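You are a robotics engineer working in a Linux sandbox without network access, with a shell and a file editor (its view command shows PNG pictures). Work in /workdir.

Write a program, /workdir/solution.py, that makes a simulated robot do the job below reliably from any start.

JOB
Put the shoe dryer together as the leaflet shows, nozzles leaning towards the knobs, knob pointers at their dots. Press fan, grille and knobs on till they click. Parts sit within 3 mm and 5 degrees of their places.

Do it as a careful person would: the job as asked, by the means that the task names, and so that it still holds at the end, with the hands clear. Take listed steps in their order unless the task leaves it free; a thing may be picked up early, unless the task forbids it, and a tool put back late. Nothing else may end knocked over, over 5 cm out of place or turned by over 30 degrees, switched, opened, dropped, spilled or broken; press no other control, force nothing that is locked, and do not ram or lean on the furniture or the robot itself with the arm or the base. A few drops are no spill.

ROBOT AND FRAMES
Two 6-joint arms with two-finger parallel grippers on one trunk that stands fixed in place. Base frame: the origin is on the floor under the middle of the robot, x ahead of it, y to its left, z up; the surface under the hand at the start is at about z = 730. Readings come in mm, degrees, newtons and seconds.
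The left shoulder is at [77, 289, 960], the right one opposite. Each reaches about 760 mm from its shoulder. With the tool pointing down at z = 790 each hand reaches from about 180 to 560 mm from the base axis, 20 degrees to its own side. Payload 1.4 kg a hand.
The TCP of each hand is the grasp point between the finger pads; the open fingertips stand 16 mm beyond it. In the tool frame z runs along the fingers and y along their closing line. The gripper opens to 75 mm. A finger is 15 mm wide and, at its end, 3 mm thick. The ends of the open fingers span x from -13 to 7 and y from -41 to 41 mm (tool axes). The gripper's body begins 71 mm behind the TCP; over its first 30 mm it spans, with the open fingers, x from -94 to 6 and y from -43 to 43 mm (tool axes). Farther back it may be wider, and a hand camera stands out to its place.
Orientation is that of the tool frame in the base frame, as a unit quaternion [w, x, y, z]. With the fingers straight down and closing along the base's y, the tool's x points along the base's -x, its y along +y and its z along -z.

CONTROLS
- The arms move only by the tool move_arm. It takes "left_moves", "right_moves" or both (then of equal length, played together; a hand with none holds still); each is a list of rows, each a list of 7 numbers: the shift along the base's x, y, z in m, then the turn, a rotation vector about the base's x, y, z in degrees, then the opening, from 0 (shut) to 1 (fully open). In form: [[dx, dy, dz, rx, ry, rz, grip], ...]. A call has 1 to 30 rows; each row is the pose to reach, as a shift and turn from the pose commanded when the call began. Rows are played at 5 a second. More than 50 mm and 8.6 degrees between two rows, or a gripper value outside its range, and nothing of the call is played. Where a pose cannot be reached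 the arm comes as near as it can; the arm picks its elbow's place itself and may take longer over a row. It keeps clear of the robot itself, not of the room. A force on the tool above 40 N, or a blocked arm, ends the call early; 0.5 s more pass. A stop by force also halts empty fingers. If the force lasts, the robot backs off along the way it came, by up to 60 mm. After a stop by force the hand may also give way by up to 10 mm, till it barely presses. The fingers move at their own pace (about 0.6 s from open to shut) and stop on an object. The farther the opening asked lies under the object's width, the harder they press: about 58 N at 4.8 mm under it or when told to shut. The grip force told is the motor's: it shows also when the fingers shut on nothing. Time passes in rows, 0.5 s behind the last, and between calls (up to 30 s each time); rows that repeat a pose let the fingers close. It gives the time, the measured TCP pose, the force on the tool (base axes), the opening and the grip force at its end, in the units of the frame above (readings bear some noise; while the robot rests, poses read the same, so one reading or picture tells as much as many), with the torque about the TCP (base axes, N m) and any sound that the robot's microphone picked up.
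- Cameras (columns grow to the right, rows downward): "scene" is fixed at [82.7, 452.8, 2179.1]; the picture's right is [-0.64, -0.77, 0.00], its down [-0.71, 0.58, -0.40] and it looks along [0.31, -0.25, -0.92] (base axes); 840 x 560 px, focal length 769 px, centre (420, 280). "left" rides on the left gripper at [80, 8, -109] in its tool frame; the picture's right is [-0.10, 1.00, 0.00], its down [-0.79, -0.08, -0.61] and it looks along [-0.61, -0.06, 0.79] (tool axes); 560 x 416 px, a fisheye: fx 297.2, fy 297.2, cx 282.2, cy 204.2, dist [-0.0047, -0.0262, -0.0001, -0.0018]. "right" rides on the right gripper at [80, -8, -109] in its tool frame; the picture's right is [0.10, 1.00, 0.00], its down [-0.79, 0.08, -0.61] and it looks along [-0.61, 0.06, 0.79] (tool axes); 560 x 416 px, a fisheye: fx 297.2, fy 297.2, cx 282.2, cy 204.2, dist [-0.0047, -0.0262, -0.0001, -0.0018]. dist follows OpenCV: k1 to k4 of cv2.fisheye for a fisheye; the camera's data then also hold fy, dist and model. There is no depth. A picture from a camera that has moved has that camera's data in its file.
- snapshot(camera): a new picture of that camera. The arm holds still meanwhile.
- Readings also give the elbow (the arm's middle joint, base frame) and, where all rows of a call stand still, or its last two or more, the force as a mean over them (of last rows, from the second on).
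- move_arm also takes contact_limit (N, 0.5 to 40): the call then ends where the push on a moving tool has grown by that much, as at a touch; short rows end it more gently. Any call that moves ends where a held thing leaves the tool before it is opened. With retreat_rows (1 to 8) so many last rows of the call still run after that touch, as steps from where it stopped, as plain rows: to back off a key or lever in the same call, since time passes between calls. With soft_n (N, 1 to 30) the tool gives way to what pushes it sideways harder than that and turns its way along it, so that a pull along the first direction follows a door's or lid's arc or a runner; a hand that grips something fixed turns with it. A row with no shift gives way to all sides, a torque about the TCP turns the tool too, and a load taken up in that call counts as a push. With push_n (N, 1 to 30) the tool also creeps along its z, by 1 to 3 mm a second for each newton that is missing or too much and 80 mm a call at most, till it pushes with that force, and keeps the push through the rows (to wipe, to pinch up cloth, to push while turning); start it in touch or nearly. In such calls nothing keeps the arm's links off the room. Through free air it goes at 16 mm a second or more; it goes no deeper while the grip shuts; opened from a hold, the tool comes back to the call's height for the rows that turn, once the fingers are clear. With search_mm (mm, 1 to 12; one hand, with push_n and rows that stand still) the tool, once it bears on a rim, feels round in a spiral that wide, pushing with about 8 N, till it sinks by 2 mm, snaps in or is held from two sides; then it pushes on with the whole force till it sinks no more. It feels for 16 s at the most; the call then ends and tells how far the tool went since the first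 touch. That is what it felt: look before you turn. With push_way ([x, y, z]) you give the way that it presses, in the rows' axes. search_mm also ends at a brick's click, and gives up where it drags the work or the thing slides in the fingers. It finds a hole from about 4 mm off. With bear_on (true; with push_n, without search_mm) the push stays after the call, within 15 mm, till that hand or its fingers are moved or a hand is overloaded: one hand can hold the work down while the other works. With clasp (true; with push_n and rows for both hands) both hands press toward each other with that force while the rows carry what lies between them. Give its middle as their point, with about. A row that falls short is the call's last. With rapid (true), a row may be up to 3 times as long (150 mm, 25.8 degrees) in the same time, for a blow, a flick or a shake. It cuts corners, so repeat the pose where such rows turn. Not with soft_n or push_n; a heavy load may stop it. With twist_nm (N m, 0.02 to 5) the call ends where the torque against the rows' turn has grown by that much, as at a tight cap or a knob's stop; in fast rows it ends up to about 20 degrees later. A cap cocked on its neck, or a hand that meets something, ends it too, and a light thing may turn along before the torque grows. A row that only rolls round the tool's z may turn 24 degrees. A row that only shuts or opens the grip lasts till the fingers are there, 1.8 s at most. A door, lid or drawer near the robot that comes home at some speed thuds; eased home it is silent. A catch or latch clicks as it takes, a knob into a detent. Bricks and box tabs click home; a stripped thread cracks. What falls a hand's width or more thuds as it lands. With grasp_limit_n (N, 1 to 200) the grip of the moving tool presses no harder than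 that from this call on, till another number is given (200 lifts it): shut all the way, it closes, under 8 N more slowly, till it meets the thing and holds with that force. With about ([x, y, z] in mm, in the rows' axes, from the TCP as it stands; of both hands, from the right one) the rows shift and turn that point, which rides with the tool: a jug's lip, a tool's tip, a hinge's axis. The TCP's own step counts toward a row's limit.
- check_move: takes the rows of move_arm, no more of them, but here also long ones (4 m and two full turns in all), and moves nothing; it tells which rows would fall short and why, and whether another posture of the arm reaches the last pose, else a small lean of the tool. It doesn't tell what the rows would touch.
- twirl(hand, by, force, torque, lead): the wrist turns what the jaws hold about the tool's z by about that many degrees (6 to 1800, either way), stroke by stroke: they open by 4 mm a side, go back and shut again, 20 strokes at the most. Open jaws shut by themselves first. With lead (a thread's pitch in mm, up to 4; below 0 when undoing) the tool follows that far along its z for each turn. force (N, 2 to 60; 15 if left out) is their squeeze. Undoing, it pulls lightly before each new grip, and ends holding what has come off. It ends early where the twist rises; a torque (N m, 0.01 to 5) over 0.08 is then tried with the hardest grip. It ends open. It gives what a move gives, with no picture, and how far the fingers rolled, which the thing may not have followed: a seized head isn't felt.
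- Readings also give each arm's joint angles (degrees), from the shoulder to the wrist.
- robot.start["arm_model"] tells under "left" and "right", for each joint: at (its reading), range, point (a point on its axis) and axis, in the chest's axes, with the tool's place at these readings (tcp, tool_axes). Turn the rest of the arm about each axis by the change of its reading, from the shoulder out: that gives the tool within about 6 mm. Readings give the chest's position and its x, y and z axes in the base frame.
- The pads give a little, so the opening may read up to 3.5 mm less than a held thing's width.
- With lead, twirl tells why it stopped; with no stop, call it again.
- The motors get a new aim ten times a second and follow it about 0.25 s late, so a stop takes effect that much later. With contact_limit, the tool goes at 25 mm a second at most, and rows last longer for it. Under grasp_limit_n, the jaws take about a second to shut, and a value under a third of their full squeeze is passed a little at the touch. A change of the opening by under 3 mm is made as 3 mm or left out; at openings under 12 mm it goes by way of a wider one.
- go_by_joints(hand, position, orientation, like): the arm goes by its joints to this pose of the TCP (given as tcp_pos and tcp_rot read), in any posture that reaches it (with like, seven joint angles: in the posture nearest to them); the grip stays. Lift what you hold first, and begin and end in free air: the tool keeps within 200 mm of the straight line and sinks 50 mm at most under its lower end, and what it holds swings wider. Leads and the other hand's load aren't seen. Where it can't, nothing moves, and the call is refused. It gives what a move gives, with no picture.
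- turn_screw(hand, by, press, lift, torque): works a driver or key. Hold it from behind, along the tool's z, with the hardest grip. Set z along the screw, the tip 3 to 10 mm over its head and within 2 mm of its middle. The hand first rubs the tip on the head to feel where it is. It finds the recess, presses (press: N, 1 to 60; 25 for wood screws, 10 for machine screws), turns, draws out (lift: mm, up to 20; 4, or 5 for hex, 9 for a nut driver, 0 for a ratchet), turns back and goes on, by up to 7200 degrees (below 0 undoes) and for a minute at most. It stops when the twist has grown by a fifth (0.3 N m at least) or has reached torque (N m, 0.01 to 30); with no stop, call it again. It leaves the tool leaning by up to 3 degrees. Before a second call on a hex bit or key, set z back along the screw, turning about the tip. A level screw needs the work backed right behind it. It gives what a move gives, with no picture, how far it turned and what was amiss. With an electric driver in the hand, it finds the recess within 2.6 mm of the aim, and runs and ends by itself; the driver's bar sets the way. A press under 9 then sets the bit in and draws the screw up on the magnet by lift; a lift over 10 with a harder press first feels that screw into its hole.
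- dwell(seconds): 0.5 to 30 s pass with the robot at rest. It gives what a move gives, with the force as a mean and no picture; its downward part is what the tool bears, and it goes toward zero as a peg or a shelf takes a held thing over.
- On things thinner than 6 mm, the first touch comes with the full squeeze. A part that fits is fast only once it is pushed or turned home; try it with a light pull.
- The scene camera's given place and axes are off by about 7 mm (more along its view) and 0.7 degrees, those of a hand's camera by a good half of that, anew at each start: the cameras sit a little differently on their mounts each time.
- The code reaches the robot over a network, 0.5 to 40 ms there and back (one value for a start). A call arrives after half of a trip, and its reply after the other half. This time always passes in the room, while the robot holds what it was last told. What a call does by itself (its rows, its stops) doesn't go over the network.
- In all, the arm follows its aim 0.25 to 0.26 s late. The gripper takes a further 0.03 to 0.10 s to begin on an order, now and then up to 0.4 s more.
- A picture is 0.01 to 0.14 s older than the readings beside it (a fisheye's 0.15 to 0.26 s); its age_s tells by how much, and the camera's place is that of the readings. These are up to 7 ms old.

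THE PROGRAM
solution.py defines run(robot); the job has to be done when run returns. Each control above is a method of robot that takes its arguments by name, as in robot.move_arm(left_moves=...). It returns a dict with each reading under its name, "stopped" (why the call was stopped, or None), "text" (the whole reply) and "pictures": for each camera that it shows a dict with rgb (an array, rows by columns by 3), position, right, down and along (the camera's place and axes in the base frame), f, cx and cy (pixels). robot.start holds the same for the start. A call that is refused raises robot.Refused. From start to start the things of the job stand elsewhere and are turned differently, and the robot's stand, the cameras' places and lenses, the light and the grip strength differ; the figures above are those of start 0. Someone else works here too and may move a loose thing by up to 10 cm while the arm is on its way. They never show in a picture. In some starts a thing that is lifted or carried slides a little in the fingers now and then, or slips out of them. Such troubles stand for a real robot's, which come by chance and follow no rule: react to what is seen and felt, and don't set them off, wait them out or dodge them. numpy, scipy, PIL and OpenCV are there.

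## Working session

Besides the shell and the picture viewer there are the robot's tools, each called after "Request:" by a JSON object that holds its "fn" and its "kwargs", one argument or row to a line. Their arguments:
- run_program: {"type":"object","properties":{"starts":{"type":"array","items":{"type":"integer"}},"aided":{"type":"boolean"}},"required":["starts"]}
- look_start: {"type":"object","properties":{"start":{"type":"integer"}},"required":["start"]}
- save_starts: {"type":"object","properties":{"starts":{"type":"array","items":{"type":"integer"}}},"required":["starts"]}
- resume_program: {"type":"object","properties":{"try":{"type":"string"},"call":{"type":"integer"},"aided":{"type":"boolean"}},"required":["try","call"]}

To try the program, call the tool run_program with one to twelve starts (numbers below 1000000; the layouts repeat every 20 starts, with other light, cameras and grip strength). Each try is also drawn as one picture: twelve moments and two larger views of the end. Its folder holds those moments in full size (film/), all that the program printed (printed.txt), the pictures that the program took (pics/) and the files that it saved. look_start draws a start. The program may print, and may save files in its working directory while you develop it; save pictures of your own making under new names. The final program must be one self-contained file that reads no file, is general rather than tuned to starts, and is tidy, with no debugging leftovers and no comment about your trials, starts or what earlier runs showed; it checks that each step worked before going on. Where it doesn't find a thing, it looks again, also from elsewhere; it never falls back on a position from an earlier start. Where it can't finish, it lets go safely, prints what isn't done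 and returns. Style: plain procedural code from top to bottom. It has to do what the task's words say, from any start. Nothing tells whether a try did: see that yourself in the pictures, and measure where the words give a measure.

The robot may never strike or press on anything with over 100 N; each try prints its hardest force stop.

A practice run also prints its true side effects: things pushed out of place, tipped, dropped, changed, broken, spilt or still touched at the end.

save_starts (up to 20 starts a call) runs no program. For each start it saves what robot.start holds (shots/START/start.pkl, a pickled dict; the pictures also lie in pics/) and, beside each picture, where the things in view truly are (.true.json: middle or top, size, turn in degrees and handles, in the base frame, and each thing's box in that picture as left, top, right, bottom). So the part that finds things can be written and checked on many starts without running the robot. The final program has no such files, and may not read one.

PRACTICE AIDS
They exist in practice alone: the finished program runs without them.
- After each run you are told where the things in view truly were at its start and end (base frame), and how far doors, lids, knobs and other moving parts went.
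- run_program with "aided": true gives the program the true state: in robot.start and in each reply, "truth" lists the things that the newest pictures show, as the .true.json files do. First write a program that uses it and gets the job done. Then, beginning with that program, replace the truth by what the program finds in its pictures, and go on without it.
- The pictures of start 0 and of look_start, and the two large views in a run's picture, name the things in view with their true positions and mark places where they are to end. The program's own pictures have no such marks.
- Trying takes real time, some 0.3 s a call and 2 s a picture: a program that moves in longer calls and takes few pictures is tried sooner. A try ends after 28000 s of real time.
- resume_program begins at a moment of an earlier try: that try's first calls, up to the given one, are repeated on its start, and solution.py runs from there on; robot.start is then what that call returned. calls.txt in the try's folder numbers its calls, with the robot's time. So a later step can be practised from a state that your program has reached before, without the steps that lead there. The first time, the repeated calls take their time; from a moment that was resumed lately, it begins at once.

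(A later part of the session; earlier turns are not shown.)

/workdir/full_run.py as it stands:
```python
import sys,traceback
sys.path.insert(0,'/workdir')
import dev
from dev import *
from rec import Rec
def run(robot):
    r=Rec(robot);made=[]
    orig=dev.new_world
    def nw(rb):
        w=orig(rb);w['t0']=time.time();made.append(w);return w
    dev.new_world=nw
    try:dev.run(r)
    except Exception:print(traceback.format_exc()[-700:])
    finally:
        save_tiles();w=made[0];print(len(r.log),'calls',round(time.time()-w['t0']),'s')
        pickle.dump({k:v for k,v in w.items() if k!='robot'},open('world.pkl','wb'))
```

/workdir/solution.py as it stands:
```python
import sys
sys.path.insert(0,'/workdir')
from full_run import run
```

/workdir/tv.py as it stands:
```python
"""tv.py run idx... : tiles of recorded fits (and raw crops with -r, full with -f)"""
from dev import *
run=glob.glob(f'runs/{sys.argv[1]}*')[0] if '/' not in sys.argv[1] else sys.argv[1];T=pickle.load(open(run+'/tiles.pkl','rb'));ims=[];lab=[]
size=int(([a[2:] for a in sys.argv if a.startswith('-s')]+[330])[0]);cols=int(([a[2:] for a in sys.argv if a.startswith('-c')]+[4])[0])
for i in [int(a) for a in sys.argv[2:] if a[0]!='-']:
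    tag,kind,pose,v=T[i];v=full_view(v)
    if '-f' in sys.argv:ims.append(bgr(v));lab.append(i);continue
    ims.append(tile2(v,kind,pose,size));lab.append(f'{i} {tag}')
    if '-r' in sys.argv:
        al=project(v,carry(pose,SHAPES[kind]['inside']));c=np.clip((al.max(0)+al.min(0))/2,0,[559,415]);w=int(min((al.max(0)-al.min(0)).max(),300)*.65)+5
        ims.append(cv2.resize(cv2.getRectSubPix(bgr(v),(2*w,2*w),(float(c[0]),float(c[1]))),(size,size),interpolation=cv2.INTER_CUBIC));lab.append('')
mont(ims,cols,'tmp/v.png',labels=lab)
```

View /workdir/runs/021_start26/film.png

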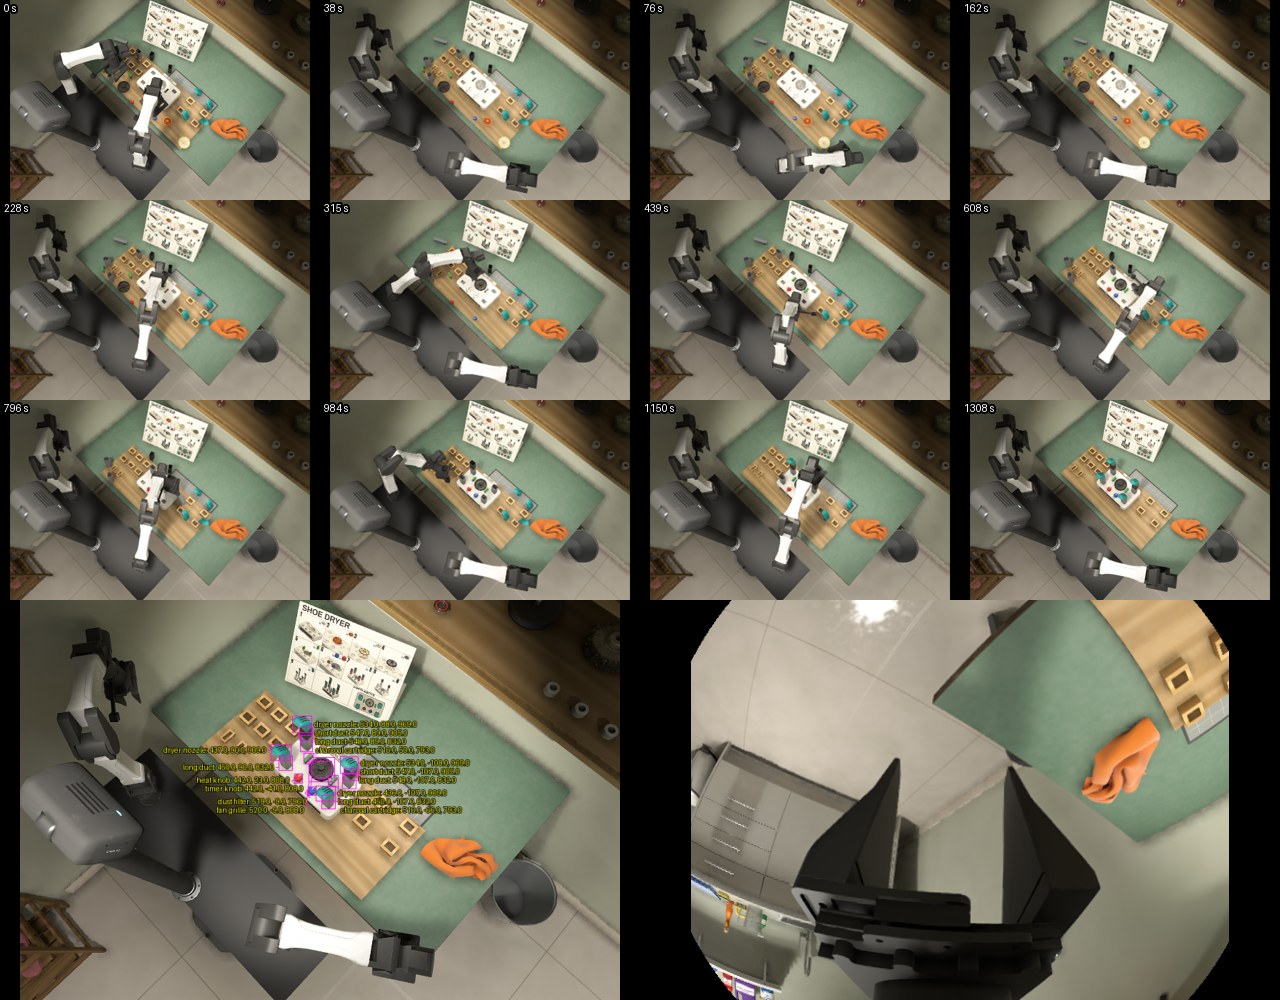

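```bash
cd /workdir; grep -vE "^(  |load |loaded|landed|found|plan|pointer)" runs/021_start25/notes.txt | cut -c1-170 | head -150
```

```text
closer short duct [-0.7 0.6 0.1 0.4 0.4 0.2] 0.58 6 #0
closer short duct [-0.3 0.4 -0.1 0.3 0.0 -1.0] 0.60 8 #1
MOVE fan wheel left [-184.1 -237.5 -49.3] 1.00 to [21.0 0.0 -38.5] 1.00 skew 0.00 slant 5.00 1 90 129.56
check fan wheel [0.4 0.4 1.2 0.5 -0.6 -0.1] 0.46 0.55 #2
shut fan wheel 14.40 15.30 [0.6 0.6 0.0] [-0.2 0.6 0.7]
seat fan wheel [-1.2 -0.1 2.1 -0.1 -0.9 0.1] 0.61 [7.8 7.4 7.5 4.5] #6
seat fan wheel [0.0 -0.1 0.1 0.0 -0.6 -0.1] 0.66 [8.8 8.4 8.4 4.9] #7
MOVE dust filter right [-126.7 -365.3 -53.9] 1.00 to [21.0 0.0 -10.0] 1.00 skew 0.00 slant 5.00 1 135 171.29
check dust filter [0.4 -0.5 -0.6 0.6 -0.4 0.0] 0.71 0.87 #8
shut dust filter 14.40 14.98 [0.3 -0.7 0.0] [-0.0 -0.5 4.1]
seat dust filter [-0.3 0.8 -0.6 0.1 -0.2 -0.0] 0.59 [7.9 7.4 5.2] #12
MOVE grille left [-174.2 140.5 -50.2] 1.00 to [21.0 0.0 -5.8] 1.00 skew 0.00 slant 10.00 1 177 209.63
check grille [-0.2 0.3 0.0 1.0 0.4 -0.3] 0.55 0.69 #13
shut grille 20.40 19.80 [0.2 1.0 0.1] [-0.7 0.1 2.6]
seat grille [0.3 0.2 -2.0 -1.0 -0.9 0.1] 0.61 [8.0 7.5] #17
MOVE cartridge left [-184.6 373.8 -37.3] 1.00 to [17.0 58.0 -28.0] 1.00 skew 0.00 slant 5.00 1 213 242.21
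check cartridge [0.3 0.6 -0.7 -0.2 -1.0 -0.0] 0.60 0.80 #18
shut cartridge 34.80 35.80 [0.6 1.3 -0.1] [-0.1 -0.3 2.0]
seat cartridge [2.2 0.6 26.3 -0.9 -2.4 -0.7] 0.37 [4.7 4.1 4.0 3.8 3.5 4.5 4.5 4.8] #22
seat cartridge [0.8 0.0 0.7 0.9 1.1 -1.4] 0.38 [5.4 3.9 4.1 3.6 1.9 2.5 2.2 2.4] #23
MOVE cartridge left [39.3 168.4 -37.2] 1.00 to [17.0 -58.0 -28.0] 1.00 skew 0.00 slant 15.00 1 252 277.40
check cartridge [-0.3 -0.2 -0.1 -0.1 0.4 0.2] 0.45 0.62 #24
shut cartridge 10.80 11.80 [-0.8 -0.5 -0.3] [-0.1 -0.2 0.5]
seat cartridge [0.0 -0.1 -1.0 -0.4 0.1 -0.5] 0.54 [6.8 6.4 5.1 4.2 4.1 4.0 3.3 3.6] #28
MOVE heat knob left [-116.5 42.2 -49.7] 1.00 to [-57.0 32.0 0.5] 1.00 skew 0.00 slant 10.00 1 288 309.45
check heat knob [0.5 0.4 -0.5 0.1 0.2 2.2] 0.40 0.46 #29
shut heat knob 24.30 24.49 [-0.4 1.2 -0.0] [0.5 -0.1 1.0]
NOT PUT heat knob 
NOT PUT heat knob 
closer heat knob [1.2 0.9 -0.3 0.3 -0.4 4.5] 1.04 3 #49
MOVE heat knob right [-134.1 -209.7 -49.8] 1.00 to [-57.0 32.0 0.5] 1.00 skew 0.00 slant 10.00 1 372 406.49
check heat knob [0.0 -0.0 0.0 0.1 0.1 -0.8] 0.58 0.79 #50
shut heat knob 23.70 24.48 [0.6 -0.7 0.2] [-0.5 -0.5 0.2]
seat heat knob [0.0 -0.3 -0.9 -0.1 -0.1 -0.0] 0.41 [6.4 5.8 5.9] #56
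MOVE timer knob right [-182.3 -57.5 -49.9] 1.00 to [-57.0 -32.0 0.5] 1.00 skew 0.00 slant 10.00 1 406 435.85
check timer knob [0.5 0.3 0.2 0.1 -0.5 -0.6] 0.53 0.76 #57
shut timer knob 23.40 24.52 [0.3 1.9 -0.1] [0.1 -0.1 0.5]
NOT PUT timer knob 
closer timer knob [4.7 -6.0 11.0 -57.6 115.5 116.3] 0.12 3 #62
closer timer knob [9.9 10.3 -0.4 -1.7 0.7 7.0] 1.03 5 #63
MOVE timer knob right [-125.5 -304.8 -49.9] 1.00 to [-57.0 -32.0 0.5] 1.00 skew 0.00 slant 10.00 1 444 493.33
check timer knob [0.2 -0.2 0.2 0.2 -0.4 0.3] 0.57 0.79 #64
shut timer knob 23.70 24.52 [0.3 0.7 -0.1] [-0.6 0.3 0.3]
STOP right stopped in row 1 (right hand): the force on the tool passed its limit at 40 N (the readings are from after the stop); the commanded pose is now the measured on
STOP right None [-76.0 -30.5 15.1] [0.0 3.5 4.8] ['right hand out of reach, approached as far as the arm can: row 6 (row 6: joint 6 at its end (1 is at the shoulder); sho
NOT PUT timer knob 
STOP right stopped in row 13 (right hand): the held thing left the tool; the commanded pose is now the measured one [-144.8 -135.2 -1.6] [-1.5 -1.3 0.2] []
NOT PUT timer knob 
LOST timer knob [-144.7 -154.9 -12.7]
MOVE timer knob left [-146.2 -206.1 -49.9] 1.00 to [-57.0 -32.0 0.5] 1.00 skew 0.00 slant 10.00 1 549 627.90
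check timer knob [0.3 -0.1 -0.2 -0.2 -0.2 0.8] 0.52 0.72 #77
shut timer knob 23.70 24.53 [0.7 -0.5 0.1] [-0.3 0.4 -0.1]
seat timer knob [-0.3 -0.1 -0.8 -0.0 0.1 0.0] 0.40 [6.5 6.0 6.1] #82
MOVE long duct left [-67.4 484.7 -52.5] -0.00 to [49.0 98.0 -18.0] 1.00 skew 0.00 slant 70.00 1 581 661.20
STOP left stopped in row 17 (left hand): the force on the tool passed its limit at 40 N (the readings are from after the stop); the commanded pose is now the measured one
MISSED long duct 
STOP left stopped in row 2 (left hand): the arm was blocked; the commanded pose is now the measured one [-14.0 507.8 123.4] [0.3 -0.2 0.5] []
STOP left stopped in row 10 (left hand): the arm was blocked; the commanded pose is now the measured one [-57.4 496.6 50.7] [-0.6 -0.9 0.0] []
STOP left stopped in row 16 (left hand): the arm was blocked; the commanded pose is now the measured one [-50.7 458.8 63.1] [-0.4 -0.4 -0.6] []
closer long duct [0.0 0.0 0.0 0.0 0.0 0.0] 0.88 0
MOVE long duct left [-67.4 484.7 -52.5] -0.00 to [49.0 98.0 -18.0] 1.00 skew 0.00 slant 65.00 1 586 668.26
STOP left stopped in row 4 (left hand): the arm was blocked; the commanded pose is now the measured one [-62.7 448.8 70.7] [0.2 -0.9 0.1] []
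MISSED long duct 
STOP left stopped in row 9 (left hand): the arm was blocked (forearm on something outside); the commanded pose is now the measured one [-48.9 469.7 57.1] [1.7 -0.2 0.6] [
closer long duct [-2.3 -0.7 1.5 0.6 3.9 -0.4] 0.63 2 #83
closer long duct [-1.6 0.8 1.3 0.5 2.2 -0.2] 0.53 4 #84
MOVE long duct left [-68.8 485.5 -51.0] 0.00 to [49.0 98.0 -18.0] 1.00 skew 0.00 slant 75.00 1 597 682.87
STOP left stopped in row 7 (left hand): the arm was blocked; the commanded pose is now the measured one [-88.2 532.7 11.4] [-2.4 -2.2 1.0] []
MISSED long duct 
STOP left stopped in row 19 (left hand): the arm was blocked (forearm on something outside); the commanded pose is now the measured one [-55.8 502.3 50.8] [-1.2 -2.0 -0.2
closer long duct [0.5 -1.2 -0.6 0.0 2.3 0.5] 0.50 2 #85
STOP left stopped in row 4 (left hand): the arm was blocked; the commanded pose is now the measured one [-48.8 506.2 34.8] [-1.8 -2.3 -0.1] []
STOP left stopped in row 6 (left hand): the arm was blocked (forearm on something outside); the commanded pose is now the measured one [-26.6 470.9 66.1] [1.8 -8.0 0.6] [
closer long duct [0.5 -1.3 -0.5 -0.0 2.3 0.5] 0.49 2 #86
MOVE long duct left [-68.8 484.3 -51.9] -0.00 to [-136.2 -143.5 -40.1] -0.00 skew 0.00 slant 125.00 2 606 697.89
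check long duct [-0.2 -0.0 0.6 -0.8 -1.1 -0.2] 0.47 0.65 #87
shut long duct 27.30 27.60 [1.1 -0.6 -0.0] [0.1 -0.4 1.3]
closer long duct [-1.6 5.9 -0.4 -0.1 1.4 2.5] 0.63 3 #91
closer long duct [-1.7 6.0 -0.3 0.3 0.1 2.6] 0.74 5 #92
MOVE long duct left [63.7 388.6 -7.4] 1.00 to [49.0 98.0 -18.0] 1.00 skew 0.00 slant 10.00 1 645 740.05
check long duct [0.1 0.4 0.2 0.5 -0.2 -0.2] 0.55 0.72 #93
shut long duct 35.10 35.60 [0.4 -0.4 0.0] [-0.4 -0.6 0.6]
seat long duct [3.9 -0.2 0.6 -0.2 -2.5 0.2] 0.60 [6.5 6.0 3.7 4.0 2.8] #97
MOVE long duct right [-135.2 -187.5 -40.9] -0.01 to [49.0 -98.0 -18.0] 1.00 skew 0.00 slant 55.00 1 674 765.98
check long duct [-0.3 -0.0 -0.5 0.1 -0.0 0.1] 0.61 0.79 #98
shut long duct 27.30 27.60 [0.7 1.3 0.3] [-0.8 0.0 1.2]
seat long duct [0.4 0.5 -0.4 0.4 -0.4 -0.1] 0.62 [6.3 5.8 5.0 4.0 4.2] #102
MOVE long duct left [-85.6 186.6 -7.8] 1.00 to [-49.0 98.0 -18.0] 1.00 skew 0.00 slant 0.00 1 707 794.68
check long duct [1.3 -1.1 0.4 -0.6 -0.8 0.4] 0.42 0.56 #103
shut long duct 27.30 27.60 [-0.3 -0.6 -0.2] [-0.2 0.0 0.4]
seat long duct [0.1 -3.1 -0.0 -1.8 -0.4 -0.2] 0.49 [5.6 5.2 4.8 3.7 3.3] #109
MOVE long duct left [160.9 108.3 -19.1] 1.00 to [-49.0 -98.0 -18.0] 1.00 skew 0.00 slant 20.00 1 783 866.72
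check long duct [2.1 1.0 0.7 -0.1 -0.5 0.1] 0.43 0.59 #110
shut long duct 35.10 35.60 [-3.9 -1.5 -0.4] [-0.3 -0.1 0.1]
seat long duct [3.2 -0.0 -0.1 0.2 -1.8 1.6] 0.58 [6.0 5.4 3.6 2.8 2.6] #114
MOVE short duct left [141.3 259.9 -28.4] 1.00 to [49.0 98.0 67.0] 1.00 skew 0.00 slant 20.00 1 817 893.99
check short duct [0.7 0.7 -0.3 0.3 -1.1 0.8] 0.40 0.57 #115
shut short duct 35.10 35.60 [0.4 1.4 0.0] [-0.3 -0.0 0.1]
seat short duct [1.7 0.4 -2.1 0.0 -0.0 0.9] 0.50 [6.3 5.7 3.6 3.3 2.5] #119
seat short duct [-0.4 1.3 0.1 0.6 -0.5 0.2] 0.43 [7.3 6.8 5.1 4.0 4.4] #120
MOVE short duct left [-51.5 253.9 -17.4] 1.00 to [49.0 -98.0 67.0] 1.00 skew 0.00 slant 40.00 1 856 926.70
check short duct [-0.3 -0.4 -1.0 0.9 0.5 0.1] 0.39 0.50 #121
shut short duct 35.10 35.60 [0.4 -1.0 0.1] [0.7 0.6 0.2]
seat short duct [-0.2 0.5 -0.9 -0.1 1.0 -0.0] 0.56 [7.1 6.6 4.6 4.6 4.5] #125
MOVE nozzle right [119.2 -145.1 -10.4] 1.00 to [-133.7 -239.4 -58.0] 1.00 skew 15.00 slant 11.00 2 884 954.80
check nozzle [-0.9 0.3 0.4 -0.0 0.9 0.2] 0.52 0.64 #126
shut nozzle 38.40 40.11 [-0.0 0.2 -0.2] [0.5 0.2 0.2]
closer nozzle [-8.1 41.8 81.9 -21.4 160.0 -78.7] -0.16 3 #130
closer nozzle [3.9 6.1 8.4 8.5 -7.5 4.2] -0.22 5 #131
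MOVE nozzle left [-140.5 -188.5 -40.1] 0.37 to [-64.3 219.8 -58.0] 1.00 skew 0.00 slant 25.00 2 930 1007.71
check nozzle [-1.0 -0.7 0.2 -0.8 0.1 -0.2] 0.65 0.77 #132
shut nozzle 35.10 35.30 [0.5 0.4 0.1] [-0.2 0.3 0.6]
closer nozzle [0.1 0.6 0.3 -0.7 0.1 0.5] 0.58 3 #136
closer nozzle [-0.1 0.3 0.8 -0.6 0.2 0.1] 0.69 5 #137
MOVE nozzle right [220.5 -283.4 -50.6] 0.37 to [-149.6 -195.5 -48.0] 0.36 skew 0.00 slant 95.00 3 966 1057.50
check nozzle [-0.2 0.7 0.8 -0.5 0.2 0.5] 0.42 0.57 #138
shut nozzle 35.40 35.73 [-0.3 1.0 0.2] [-2.4 0.1 0.6]
closer nozzle [-1.3 1.1 -1.7 0.6 -0.2 -2.1] 0.88 3 #142
MOVE nozzle left [-149.4 -148.1 -40.5] 0.37 to [-150.6 75.5 -58.0] 1.00 skew 0.00 slant 30.00 2 999 1096.91
check nozzle [0.4 -0.3 -0.2 -0.5 0.2 -0.3] 0.68 0.82 #143
shut nozzle 35.40 35.33 [-5.0 0.1 -0.5] [-0.1 0.5 0.4]
closer nozzle [6.3 2.3 -0.9 -0.4 -9.1 -2.2] -0.15 3 #147
closer nozzle [3.1 -0.5 3.3 1.4 -6.9 -8.3] -0.16 5 #148
MOVE nozzle left [-146.0 121.8 -40.3] 0.36 to [-163.1 329.4 -58.0] 1.00 skew 0.00 slant 45.00 2 1056 1164.00
check nozzle [-0.5 0.1 -1.1 -0.1 0.0 -0.1] 0.58 0.71 #149
shut nozzle 35.10 35.26 [-1.2 -1.0 -0.2] [0.1 0.0 1.0]
closer nozzle [-2.3 0.2 -1.2 1.9 -5.0 -1.6] 0.25 3 #153
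closer nozzle [1.8 -1.2 -1.3 1.1 0.6 -5.1] 0.20 5 #154
MOVE nozzle left [-170.8 293.0 -39.9] 0.36 to [-150.6 75.5 -58.0] 1.00 skew 15.00 slant 30.00 2 1105 1222.01
check nozzle [0.4 -0.9 -0.1 -0.3 0.5 -0.3] 0.55 0.71 #155
shut nozzle 35.70 35.33 [0.4 -1.2 -0.2] [-0.1 -0.2 1.9]
closer nozzle [-0.9 5.2 -0.7 8.2 -1.3 -4.6] -0.17 3 #159
closer nozzle [0.3 40.6 80.6 17.5 155.2 -84.0] -0.26 5 #160
MOVE nozzle left [-150.4 130.2 -40.6] 0.37 to [-150.9 75.5 -58.0] 1.00 skew 0.00 slant 30.00 2 1153 1275.87
check nozzle [0.1 0.0 -0.8 -0.4 0.0 -0.2] 0.54 0.65 #161
shut nozzle 35.10 35.33 [0.0 0.2 -0.1] [-0.4 0.2 1.5]
closer nozzle [4.3 15.4 -1.0 8.7 -8.3 -0.4] 0.04 3 #165
closer nozzle [2.2 3.6 -1.9 -1.5 -1.3 -2.5] -0.07 5 #166
MOVE nozzle left [-147.3 122.4 -40.6] 0.36 to [-150.3 75.5 -58.0] 1.00 skew 0.00 slant 30.00 2 1209 1338.00
check nozzle [-0.3 0.1 -1.1 0.0 0.1 -0.2] 0.56 0.67 #167
shut nozzle 35.10 35.33 [-0.1 -0.4 -0.2] [0.5 0.4 2.0]
closer nozzle [4.4 39.9 83.2 -13.2 -155.4 73.9] -0.10 3 #171
closer nozzle [1.4 43.1 76.0 -10.1 -157.1 86.9] -0.23 5 #172
MOVE nozzle left [-147.0 121.0 -40.6] 0.36 to [-150.0 165.5 -58.0] 1.00 skew 0.00 slant 35.00 2 1265 1396.14
check nozzle [-0.7 0.1 -1.2 0.5 -0.2 -0.6] 0.53 0.68 #173
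shut nozzle 35.10 35.30 [0.2 -0.2 -0.1] [0.5 -0.2 0.9]
closer nozzle [2.9 46.0 82.1 -7.6 -158.9 79.9] -0.01 3 #177
closer nozzle [0.8 2.4 -0.6 5.1 -4.0 -6.7] -0.08 5 #178
closer nozzle [-0.2 -0.1 0.5 -0.4 1.0 0.3] 0.90 6 #179
MOVE nozzle left [-146.9 210.2 -40.2] 0.37 to [79.0 345.0 -56.0] 1.00 skew 0.00 slant 44.00 2 1322 1461.86
```

View /workdir/runs/021_start25/film.png

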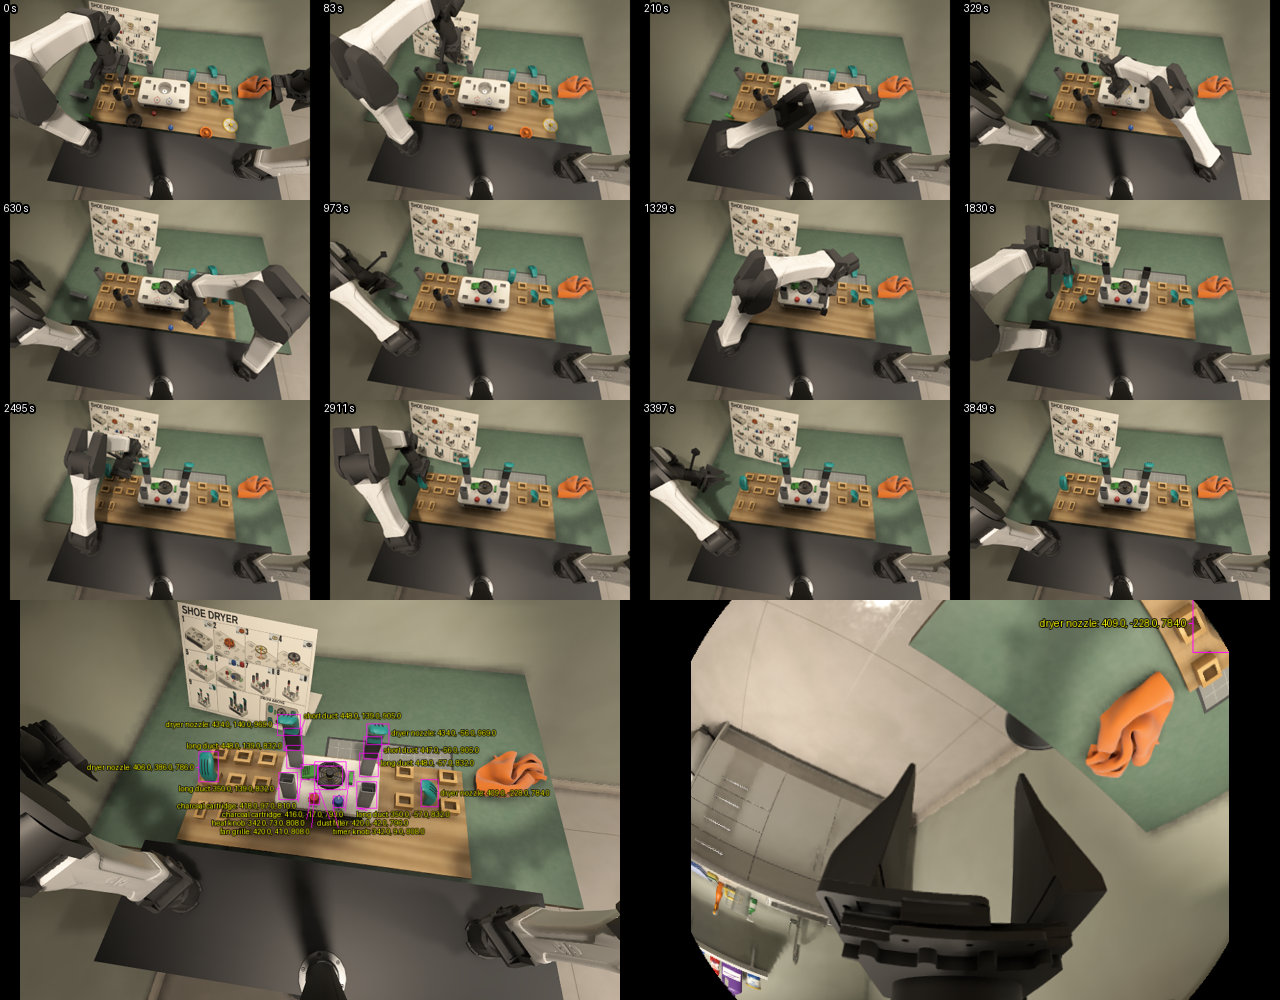

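```bash
cd /workdir; awk '/MOVE cartridge/{n++} n==1' runs/021_start25/notes.txt | cut -c1-190; awk '/MOVE heat knob/{n++} n==1' runs/021_start25/notes.txt | cut -c1-170 | grep -v "  stroke" | head -30;  awk '/MOVE timer knob/{n++} n>=1&&n<=2' runs/021_start25/notes.txt | cut -c1-250 | head -60
```

```text
MOVE cartridge left [-184.6 373.8 -37.3] 1.00 to [17.0 58.0 -28.0] 1.00 skew 0.00 slant 5.00 1 213 242.21
check cartridge [0.3 0.6 -0.7 -0.2 -1.0 -0.0] 0.60 0.80 #18
shut cartridge 34.80 35.80 [0.6 1.3 -0.1] [-0.1 -0.3 2.0]
load cartridge [-1.3 0.6 0.2 -0.2 -0.7 -0.1] 0.50 0.65 slip 0.68 [-1.5 0.6 0.4 -0.2 -1.3 -0.1] False #19
load cartridge [0.2 -0.1 0.0 0.0 0.1 0.0] 0.11 0.08 slip 0.51 [-13.3 0.3 2.6 -0.1 -14.0 0.0] True #20
load cartridge [0.1 0.0 -0.1 -0.1 0.2 0.1] 0.34 0.50 slip 0.52 [-0.8 0.1 1.6 -0.1 0.8 0.1] True #21
landed cartridge [-0.9 -3.8 -7.0 -0.8 0.4 0.0] [0.8 -2.0 3.8]
  stroke 0 8.95 [0.9 -3.0 -0.6 -0.2] [1.0 -3.2 8.6] 1.20 [0.0 0.0]
  stroke 1 9.05 [0.9 -2.8 -0.6 -0.2] [1.4 -3.5 8.2] 1.20 [0.0 0.0]
  stroke 2 7.77 [-0.1 -1.4 -0.5 -0.4] [1.5 -3.7 6.6] 1.20 [0.0 0.0]
  stroke 3 9.23 [1.3 -3.8 -0.2 0.0] [-5.0 2.5 3.6] 1.20 [0.0 0.0]
  stroke 4 8.95 [0.0 -2.8 -0.5 -0.1] [-3.1 0.9 5.8] 1.20 [0.0 0.0]
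  stroke 5 8.90 [2.0 -2.4 0.0 0.1] [-4.2 2.3 4.8] 1.20 [0.0 0.0]
  stroke 6 8.60 [-1.5 -5.4 -0.8 -0.2] [-1.1 2.0 5.3] 1.20 [0.0 0.0]
  stroke 7 8.26 [1.8 -2.2 -0.7 -0.6] [-0.7 -3.1 6.7] 1.20 [0.0 0.0]
  stroke 8 8.76 [0.5 -6.2 -0.5 -0.1] [3.5 -2.9 6.7] 1.20 [0.0 0.0]
seat cartridge [2.2 0.6 26.3 -0.9 -2.4 -0.7] 0.37 [4.7 4.1 4.0 3.8 3.5 4.5 4.5 4.8] #22
seat cartridge [0.8 0.0 0.7 0.9 1.1 -1.4] 0.38 [5.4 3.9 4.1 3.6 1.9 2.5 2.2 2.4] #23
plan cartridge 2.23 [2.2]
MOVE heat knob left [-116.5 42.2 -49.7] 1.00 to [-57.0 32.0 0.5] 1.00 skew 0.00 slant 10.00 1 288 309.45
check heat knob [0.5 0.4 -0.5 0.1 0.2 2.2] 0.40 0.46 #29
shut heat knob 24.30 24.49 [-0.4 1.2 -0.0] [0.5 -0.1 1.0]
load heat knob [-1.2 0.3 -0.9 -0.0 -0.1 -0.0] 0.19 0.34 slip 0.51 [-3.7 0.7 1.2 -0.1 -2.9 0.0] True #30
load heat knob [-0.3 0.1 0.1 -0.0 -0.0 -0.0] 0.31 0.44 slip 0.52 [-1.0 -0.1 1.5 0.0 2.2 0.0] True #31
load heat knob [-0.1 -0.0 0.3 0.0 0.0 0.0] 0.34 0.46 slip 0.53 [-1.2 -0.2 1.8 0.0 -0.6 0.0] True #32
landed heat knob [-0.5 0.6 -1.1 -0.1 0.2 -0.0] [-0.3 1.0 4.7]
loaded heat knob [-0.6 -0.0 -0.9 -0.0 0.1 -0.1]
load heat knob [0.0 0.1 0.0 -0.0 0.0 -0.0] 0.30 0.42 slip 0.51 [2.0 0.0 -1.6 -0.0 8.7 0.0] True #33
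pointer heat knob -0.05 False
load heat knob [0.0 -0.0 0.0 0.0 0.0 0.0] 0.23 0.35 slip 0.55 [-0.2 -0.1 0.5 0.0 2.3 0.0] True #34
pointer heat knob 0.36 False
load heat knob [0.0 0.0 0.0 -0.0 0.0 -0.0] 0.30 0.36 slip 0.50 [1.4 0.0 -1.0 -0.0 6.4 -0.0] True #35
pointer heat knob -0.31 False
load heat knob [-0.1 0.1 -0.0 -0.0 -0.0 -0.0] 0.32 0.36 slip 0.51 [0.5 0.2 -0.7 -0.1 0.3 -0.0] True #36
pointer heat knob 0.02 False
load heat knob [-0.1 -0.0 0.1 -0.0 -0.0 0.0] 0.46 0.51 slip 0.51 [-0.3 -0.0 0.4 -0.0 -0.2 0.0] True #37
pointer heat knob -0.08 False
NOT PUT heat knob 
load heat knob [0.0 -0.1 0.1 -0.0 -0.0 0.0] 0.34 0.44 slip 0.47 [-1.2 -0.2 1.6 0.0 -2.7 0.0] True #38
load heat knob [-0.1 0.0 -0.1 -0.0 -0.1 0.0] 0.32 0.36 slip 0.45 [-0.8 0.1 0.2 -0.0 -4.9 -0.0] True #39
load heat knob [-0.0 0.1 -0.1 -0.0 -0.1 0.0] 0.38 0.43 slip 0.48 [-1.3 0.0 0.9 0.0 -6.0 -0.0] True #40
landed heat knob [0.1 0.0 -4.8 -0.0 -0.1 0.1] [0.8 -0.6 1.1]
load heat knob [0.0 0.1 0.1 -0.0 -0.0 -0.0] 0.31 0.36 slip 0.48 [0.8 0.1 -0.8 -0.1 2.0 0.0] True #41
pointer heat knob 0.04 False
load heat knob [-0.0 -0.1 0.0 -0.0 -0.0 0.0] 0.45 0.50 slip 0.48 [0.0 -0.0 -0.2 -0.0 -1.3 0.0] True #42
pointer heat knob -0.43 False
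load heat knob [0.0 -0.0 0.0 -0.0 -0.0 0.0] 0.44 0.49 slip 0.49 [-0.4 -0.0 0.4 -0.0 -1.5 0.0] True #43
pointer heat knob -0.00 False
load heat knob [-0.0 -0.0 0.0 -0.0 -0.0 0.0] 0.45 0.49 slip 0.49 [-0.1 0.0 0.0 -0.0 -0.7 0.0] True #44
MOVE timer knob right [-182.3 -57.5 -49.9] 1.00 to [-57.0 -32.0 0.5] 1.00 skew 0.00 slant 10.00 1 406 435.85
check timer knob [0.5 0.3 0.2 0.1 -0.5 -0.6] 0.53 0.76 #57
shut timer knob 23.40 24.52 [0.3 1.9 -0.1] [0.1 -0.1 0.5]
load timer knob [-0.3 0.5 -0.2 -0.0 -0.1 0.0] 0.17 0.31 slip 0.60 [-0.2 1.2 -3.2 -0.2 -26.9 0.0] True #58
NOT PUT timer knob 
load timer knob [-0.1 0.2 -0.0 -0.0 0.0 0.0] 0.39 0.57 slip 0.61 [1.3 0.6 -1.7 -0.2 18.8 -0.0] True #59
load timer knob [0.1 0.1 -0.0 0.0 -0.0 0.0] 0.39 0.58 slip 0.61 [-3.0 0.7 6.4 -0.1 1.1 0.0] True #60
load timer knob [0.1 0.0 0.0 0.0 -0.0 0.0] 0.40 0.59 slip 0.62 [1.1 -0.4 -3.4 0.1 -2.8 0.0] True #61
closer timer knob [4.7 -6.0 11.0 -57.6 115.5 116.3] 0.12 3 #62
closer timer knob [9.9 10.3 -0.4 -1.7 0.7 7.0] 1.03 5 #63
plan timer knob 2.58 [2.6]
MOVE timer knob right [-125.5 -304.8 -49.9] 1.00 to [-57.0 -32.0 0.5] 1.00 skew 0.00 slant 10.00 1 444 493.33
check timer knob [0.2 -0.2 0.2 0.2 -0.4 0.3] 0.57 0.79 #64
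shut timer knob 23.70 24.52 [0.3 0.7 -0.1] [-0.6 0.3 0.3]
load timer knob [0.1 -0.2 0.1 0.0 -0.0 0.0] 0.06 0.21 slip 0.65 [4.3 1.7 -4.6 -0.3 -7.9 -0.0] True #65
load timer knob [0.0 -0.0 -0.0 -0.0 0.0 -0.0] 0.43 0.61 slip 0.62 [0.8 -0.1 -1.5 -0.0 -1.0 -0.0] True #66
load timer knob [0.1 0.1 -0.1 -0.0 0.0 -0.0] 0.44 0.62 slip 0.62 [0.1 0.1 -0.1 -0.1 0.3 -0.0] True #67
landed timer knob [1.1 -3.0 -2.7 -0.7 -0.0 0.0] [-1.0 0.5 9.0]
loaded timer knob [1.1 -3.1 -2.3 -0.7 -0.2 0.1]
  stroke 0 3.65 [0.9 -2.9 -0.9 -0.3] [-2.2 0.5 11.7] 1.20 [0.0 0.0]
  stroke 1 3.46 [1.6 -4.1 -0.5 -0.8] [-2.7 -0.4 8.4] 1.20 [0.0 0.0]
  stroke 2 3.83 [-0.9 -1.6 -1.0 -0.2] [-1.8 -3.2 9.4] 1.20 [0.0 0.0]
  stroke 3 3.24 [1.8 -3.4 -1.0 -0.6] [-4.5 -2.4 10.2] 1.20 [0.0 0.0]
  stroke 4 3.46 [-1.0 -1.5 -0.5 -0.5] [-0.5 -0.4 6.9] 1.20 [0.0 0.0]
load timer knob [0.0 -0.0 0.0 -0.0 -0.0 0.0] 0.00 0.17 slip 0.61 [6.0 0.2 -5.5 -0.2 -4.0 -0.0] True #68
pointer timer knob -4.91 True
load timer knob [-0.1 -0.2 0.0 0.0 -0.1 -0.0] 0.48 0.66 slip 0.62 [7.9 -0.3 -9.4 -0.1 3.1 -0.1] True #69
pointer timer knob -1.30 True
  press 8 [0.0 -2.4 6.1 -0.8 -0.2 -0.8] [-0.8 0.1 15.2] []
  press 11 [-0.1 -2.8 5.9 -0.9 -0.2 -0.4] [-0.8 0.7 16.4] []
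  press 14 [-0.6 -3.0 5.6 -0.9 -0.2 -0.4] [-0.1 1.3 19.6] []
  press 17 [-0.9 -3.4 5.1 -1.0 0.1 -0.4] [-0.3 0.5 21.9] []
  press 20 [-1.8 -5.5 3.4 -1.2 0.2 -0.4] [-0.6 1.4 23.9] []
  press 23 [-1.9 -5.8 3.0 -1.4 0.4 -0.4] [-0.6 0.0 27.0] []
load timer knob [1.6 0.2 0.7 0.0 -0.0 0.0] 0.23 0.42 slip 0.64 [-1.8 0.4 7.8 0.0 -2.2 0.1] True #70
pointer timer knob -6.61 True
load timer knob [0.0 0.5 -0.2 -0.0 -0.0 0.0] 0.43 0.59 slip 0.76 [1.9 0.1 -2.6 -0.1 0.4 0.0] True #71
pointer timer knob -0.00 True
  press 8 [-0.4 -2.9 1.6 -0.9 0.4 -0.6] [-4.1 -2.3 19.3] []
  press 11 [-0.7 -3.1 1.2 -1.1 0.4 -0.5] [-4.9 -2.3 24.6] []
  press 14 [-1.0 -3.3 0.9 -1.2 0.5 -0.5] [-5.2 -0.4 26.5] []
  press 17 [-1.5 -5.1 -3.3 -1.7 0.8 -0.5] [-4.7 -2.9 28.1] []
  press 20 [-2.9 -7.0 -4.7 -2.1 1.3 -0.6] [-3.8 -3.1 29.6] []
load timer knob [-0.1 -0.0 0.1 -0.0 -0.0 -0.0] 0.47 0.67 slip 0.69 [8.3 -0.0 -11.1 0.0 1.3 0.0] True #72
pointer timer knob -1.85 True
load timer knob [-0.0 0.1 0.1 -0.1 -0.0 -0.0] 0.50 0.68 slip 0.63 [7.4 -0.3 -12.0 0.1 -11.5 0.0] True #73
pointer timer knob -0.94 True
  press 8 [-0.3 -2.7 1.7 -0.6 -0.3 -0.9] [-4.5 -2.4 21.2] []
  press 11 [-0.5 -3.1 1.2 -0.9 0.0 -0.7] [-4.3 -1.5 24.9] []
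  press 14 [-1.5 -5.2 -0.6 -1.4 0.2 -0.7] [-3.5 -0.2 28.1] []
  press 17 [-2.6 -6.7 -4.9 -2.0 0.6 -0.7] [-3.7 -1.4 28.8] []
  press 20 [-2.7 -7.1 -5.5 -2.1 1.0 -0.8] [-4.2 -1.1 32.9] []
STOP right stopped in row 1 (right hand): the force on the tool passed its limit at 40 N (the readings are from after the stop); the commanded pose is now the measured one [-73.3 -26.7 19.0] [-3.5 0.6 13.9] []
load timer knob [0.7 0.1 0.4 0.0 -0.0 0.0] 0.16 0.27 slip 0.61 [7.9 0.6 -1.8 -0.1 4.6 0.1] True #74
pointer timer knob -17.81 True
STOP right None [-76.0 -30.5 15.1] [0.0 3.5 4.8] ['right hand out of reach, approached as far as the arm can: row 6 (row 6: joint 6 at its end (1 is at the shoulder); short by 3.0 mm and 4.0 degrees)']
load timer knob [0.7 0.7 -0.1 0.1 0.1 0.2] 0.35 0.57 slip 0.69 [5.4 -1.0 -10.3 -0.1 -3.6 -0.3] True #75
pointer timer knob -0.92 True
NOT PUT timer knob 
load timer knob [-1.6 -1.5 -0.3 0.0 -0.1 -0.2] 0.36 0.56 slip 0.69 [-2.6 -1.5 0.8 0.1 -1.0 -0.4] True #76
```

```bash
cd /workdir; python3 tv.py runs/021_start25 19 20 21 22 23 30 33 58 65 68 70 72 -r -s210 -c6
```

```text
(no output)
```

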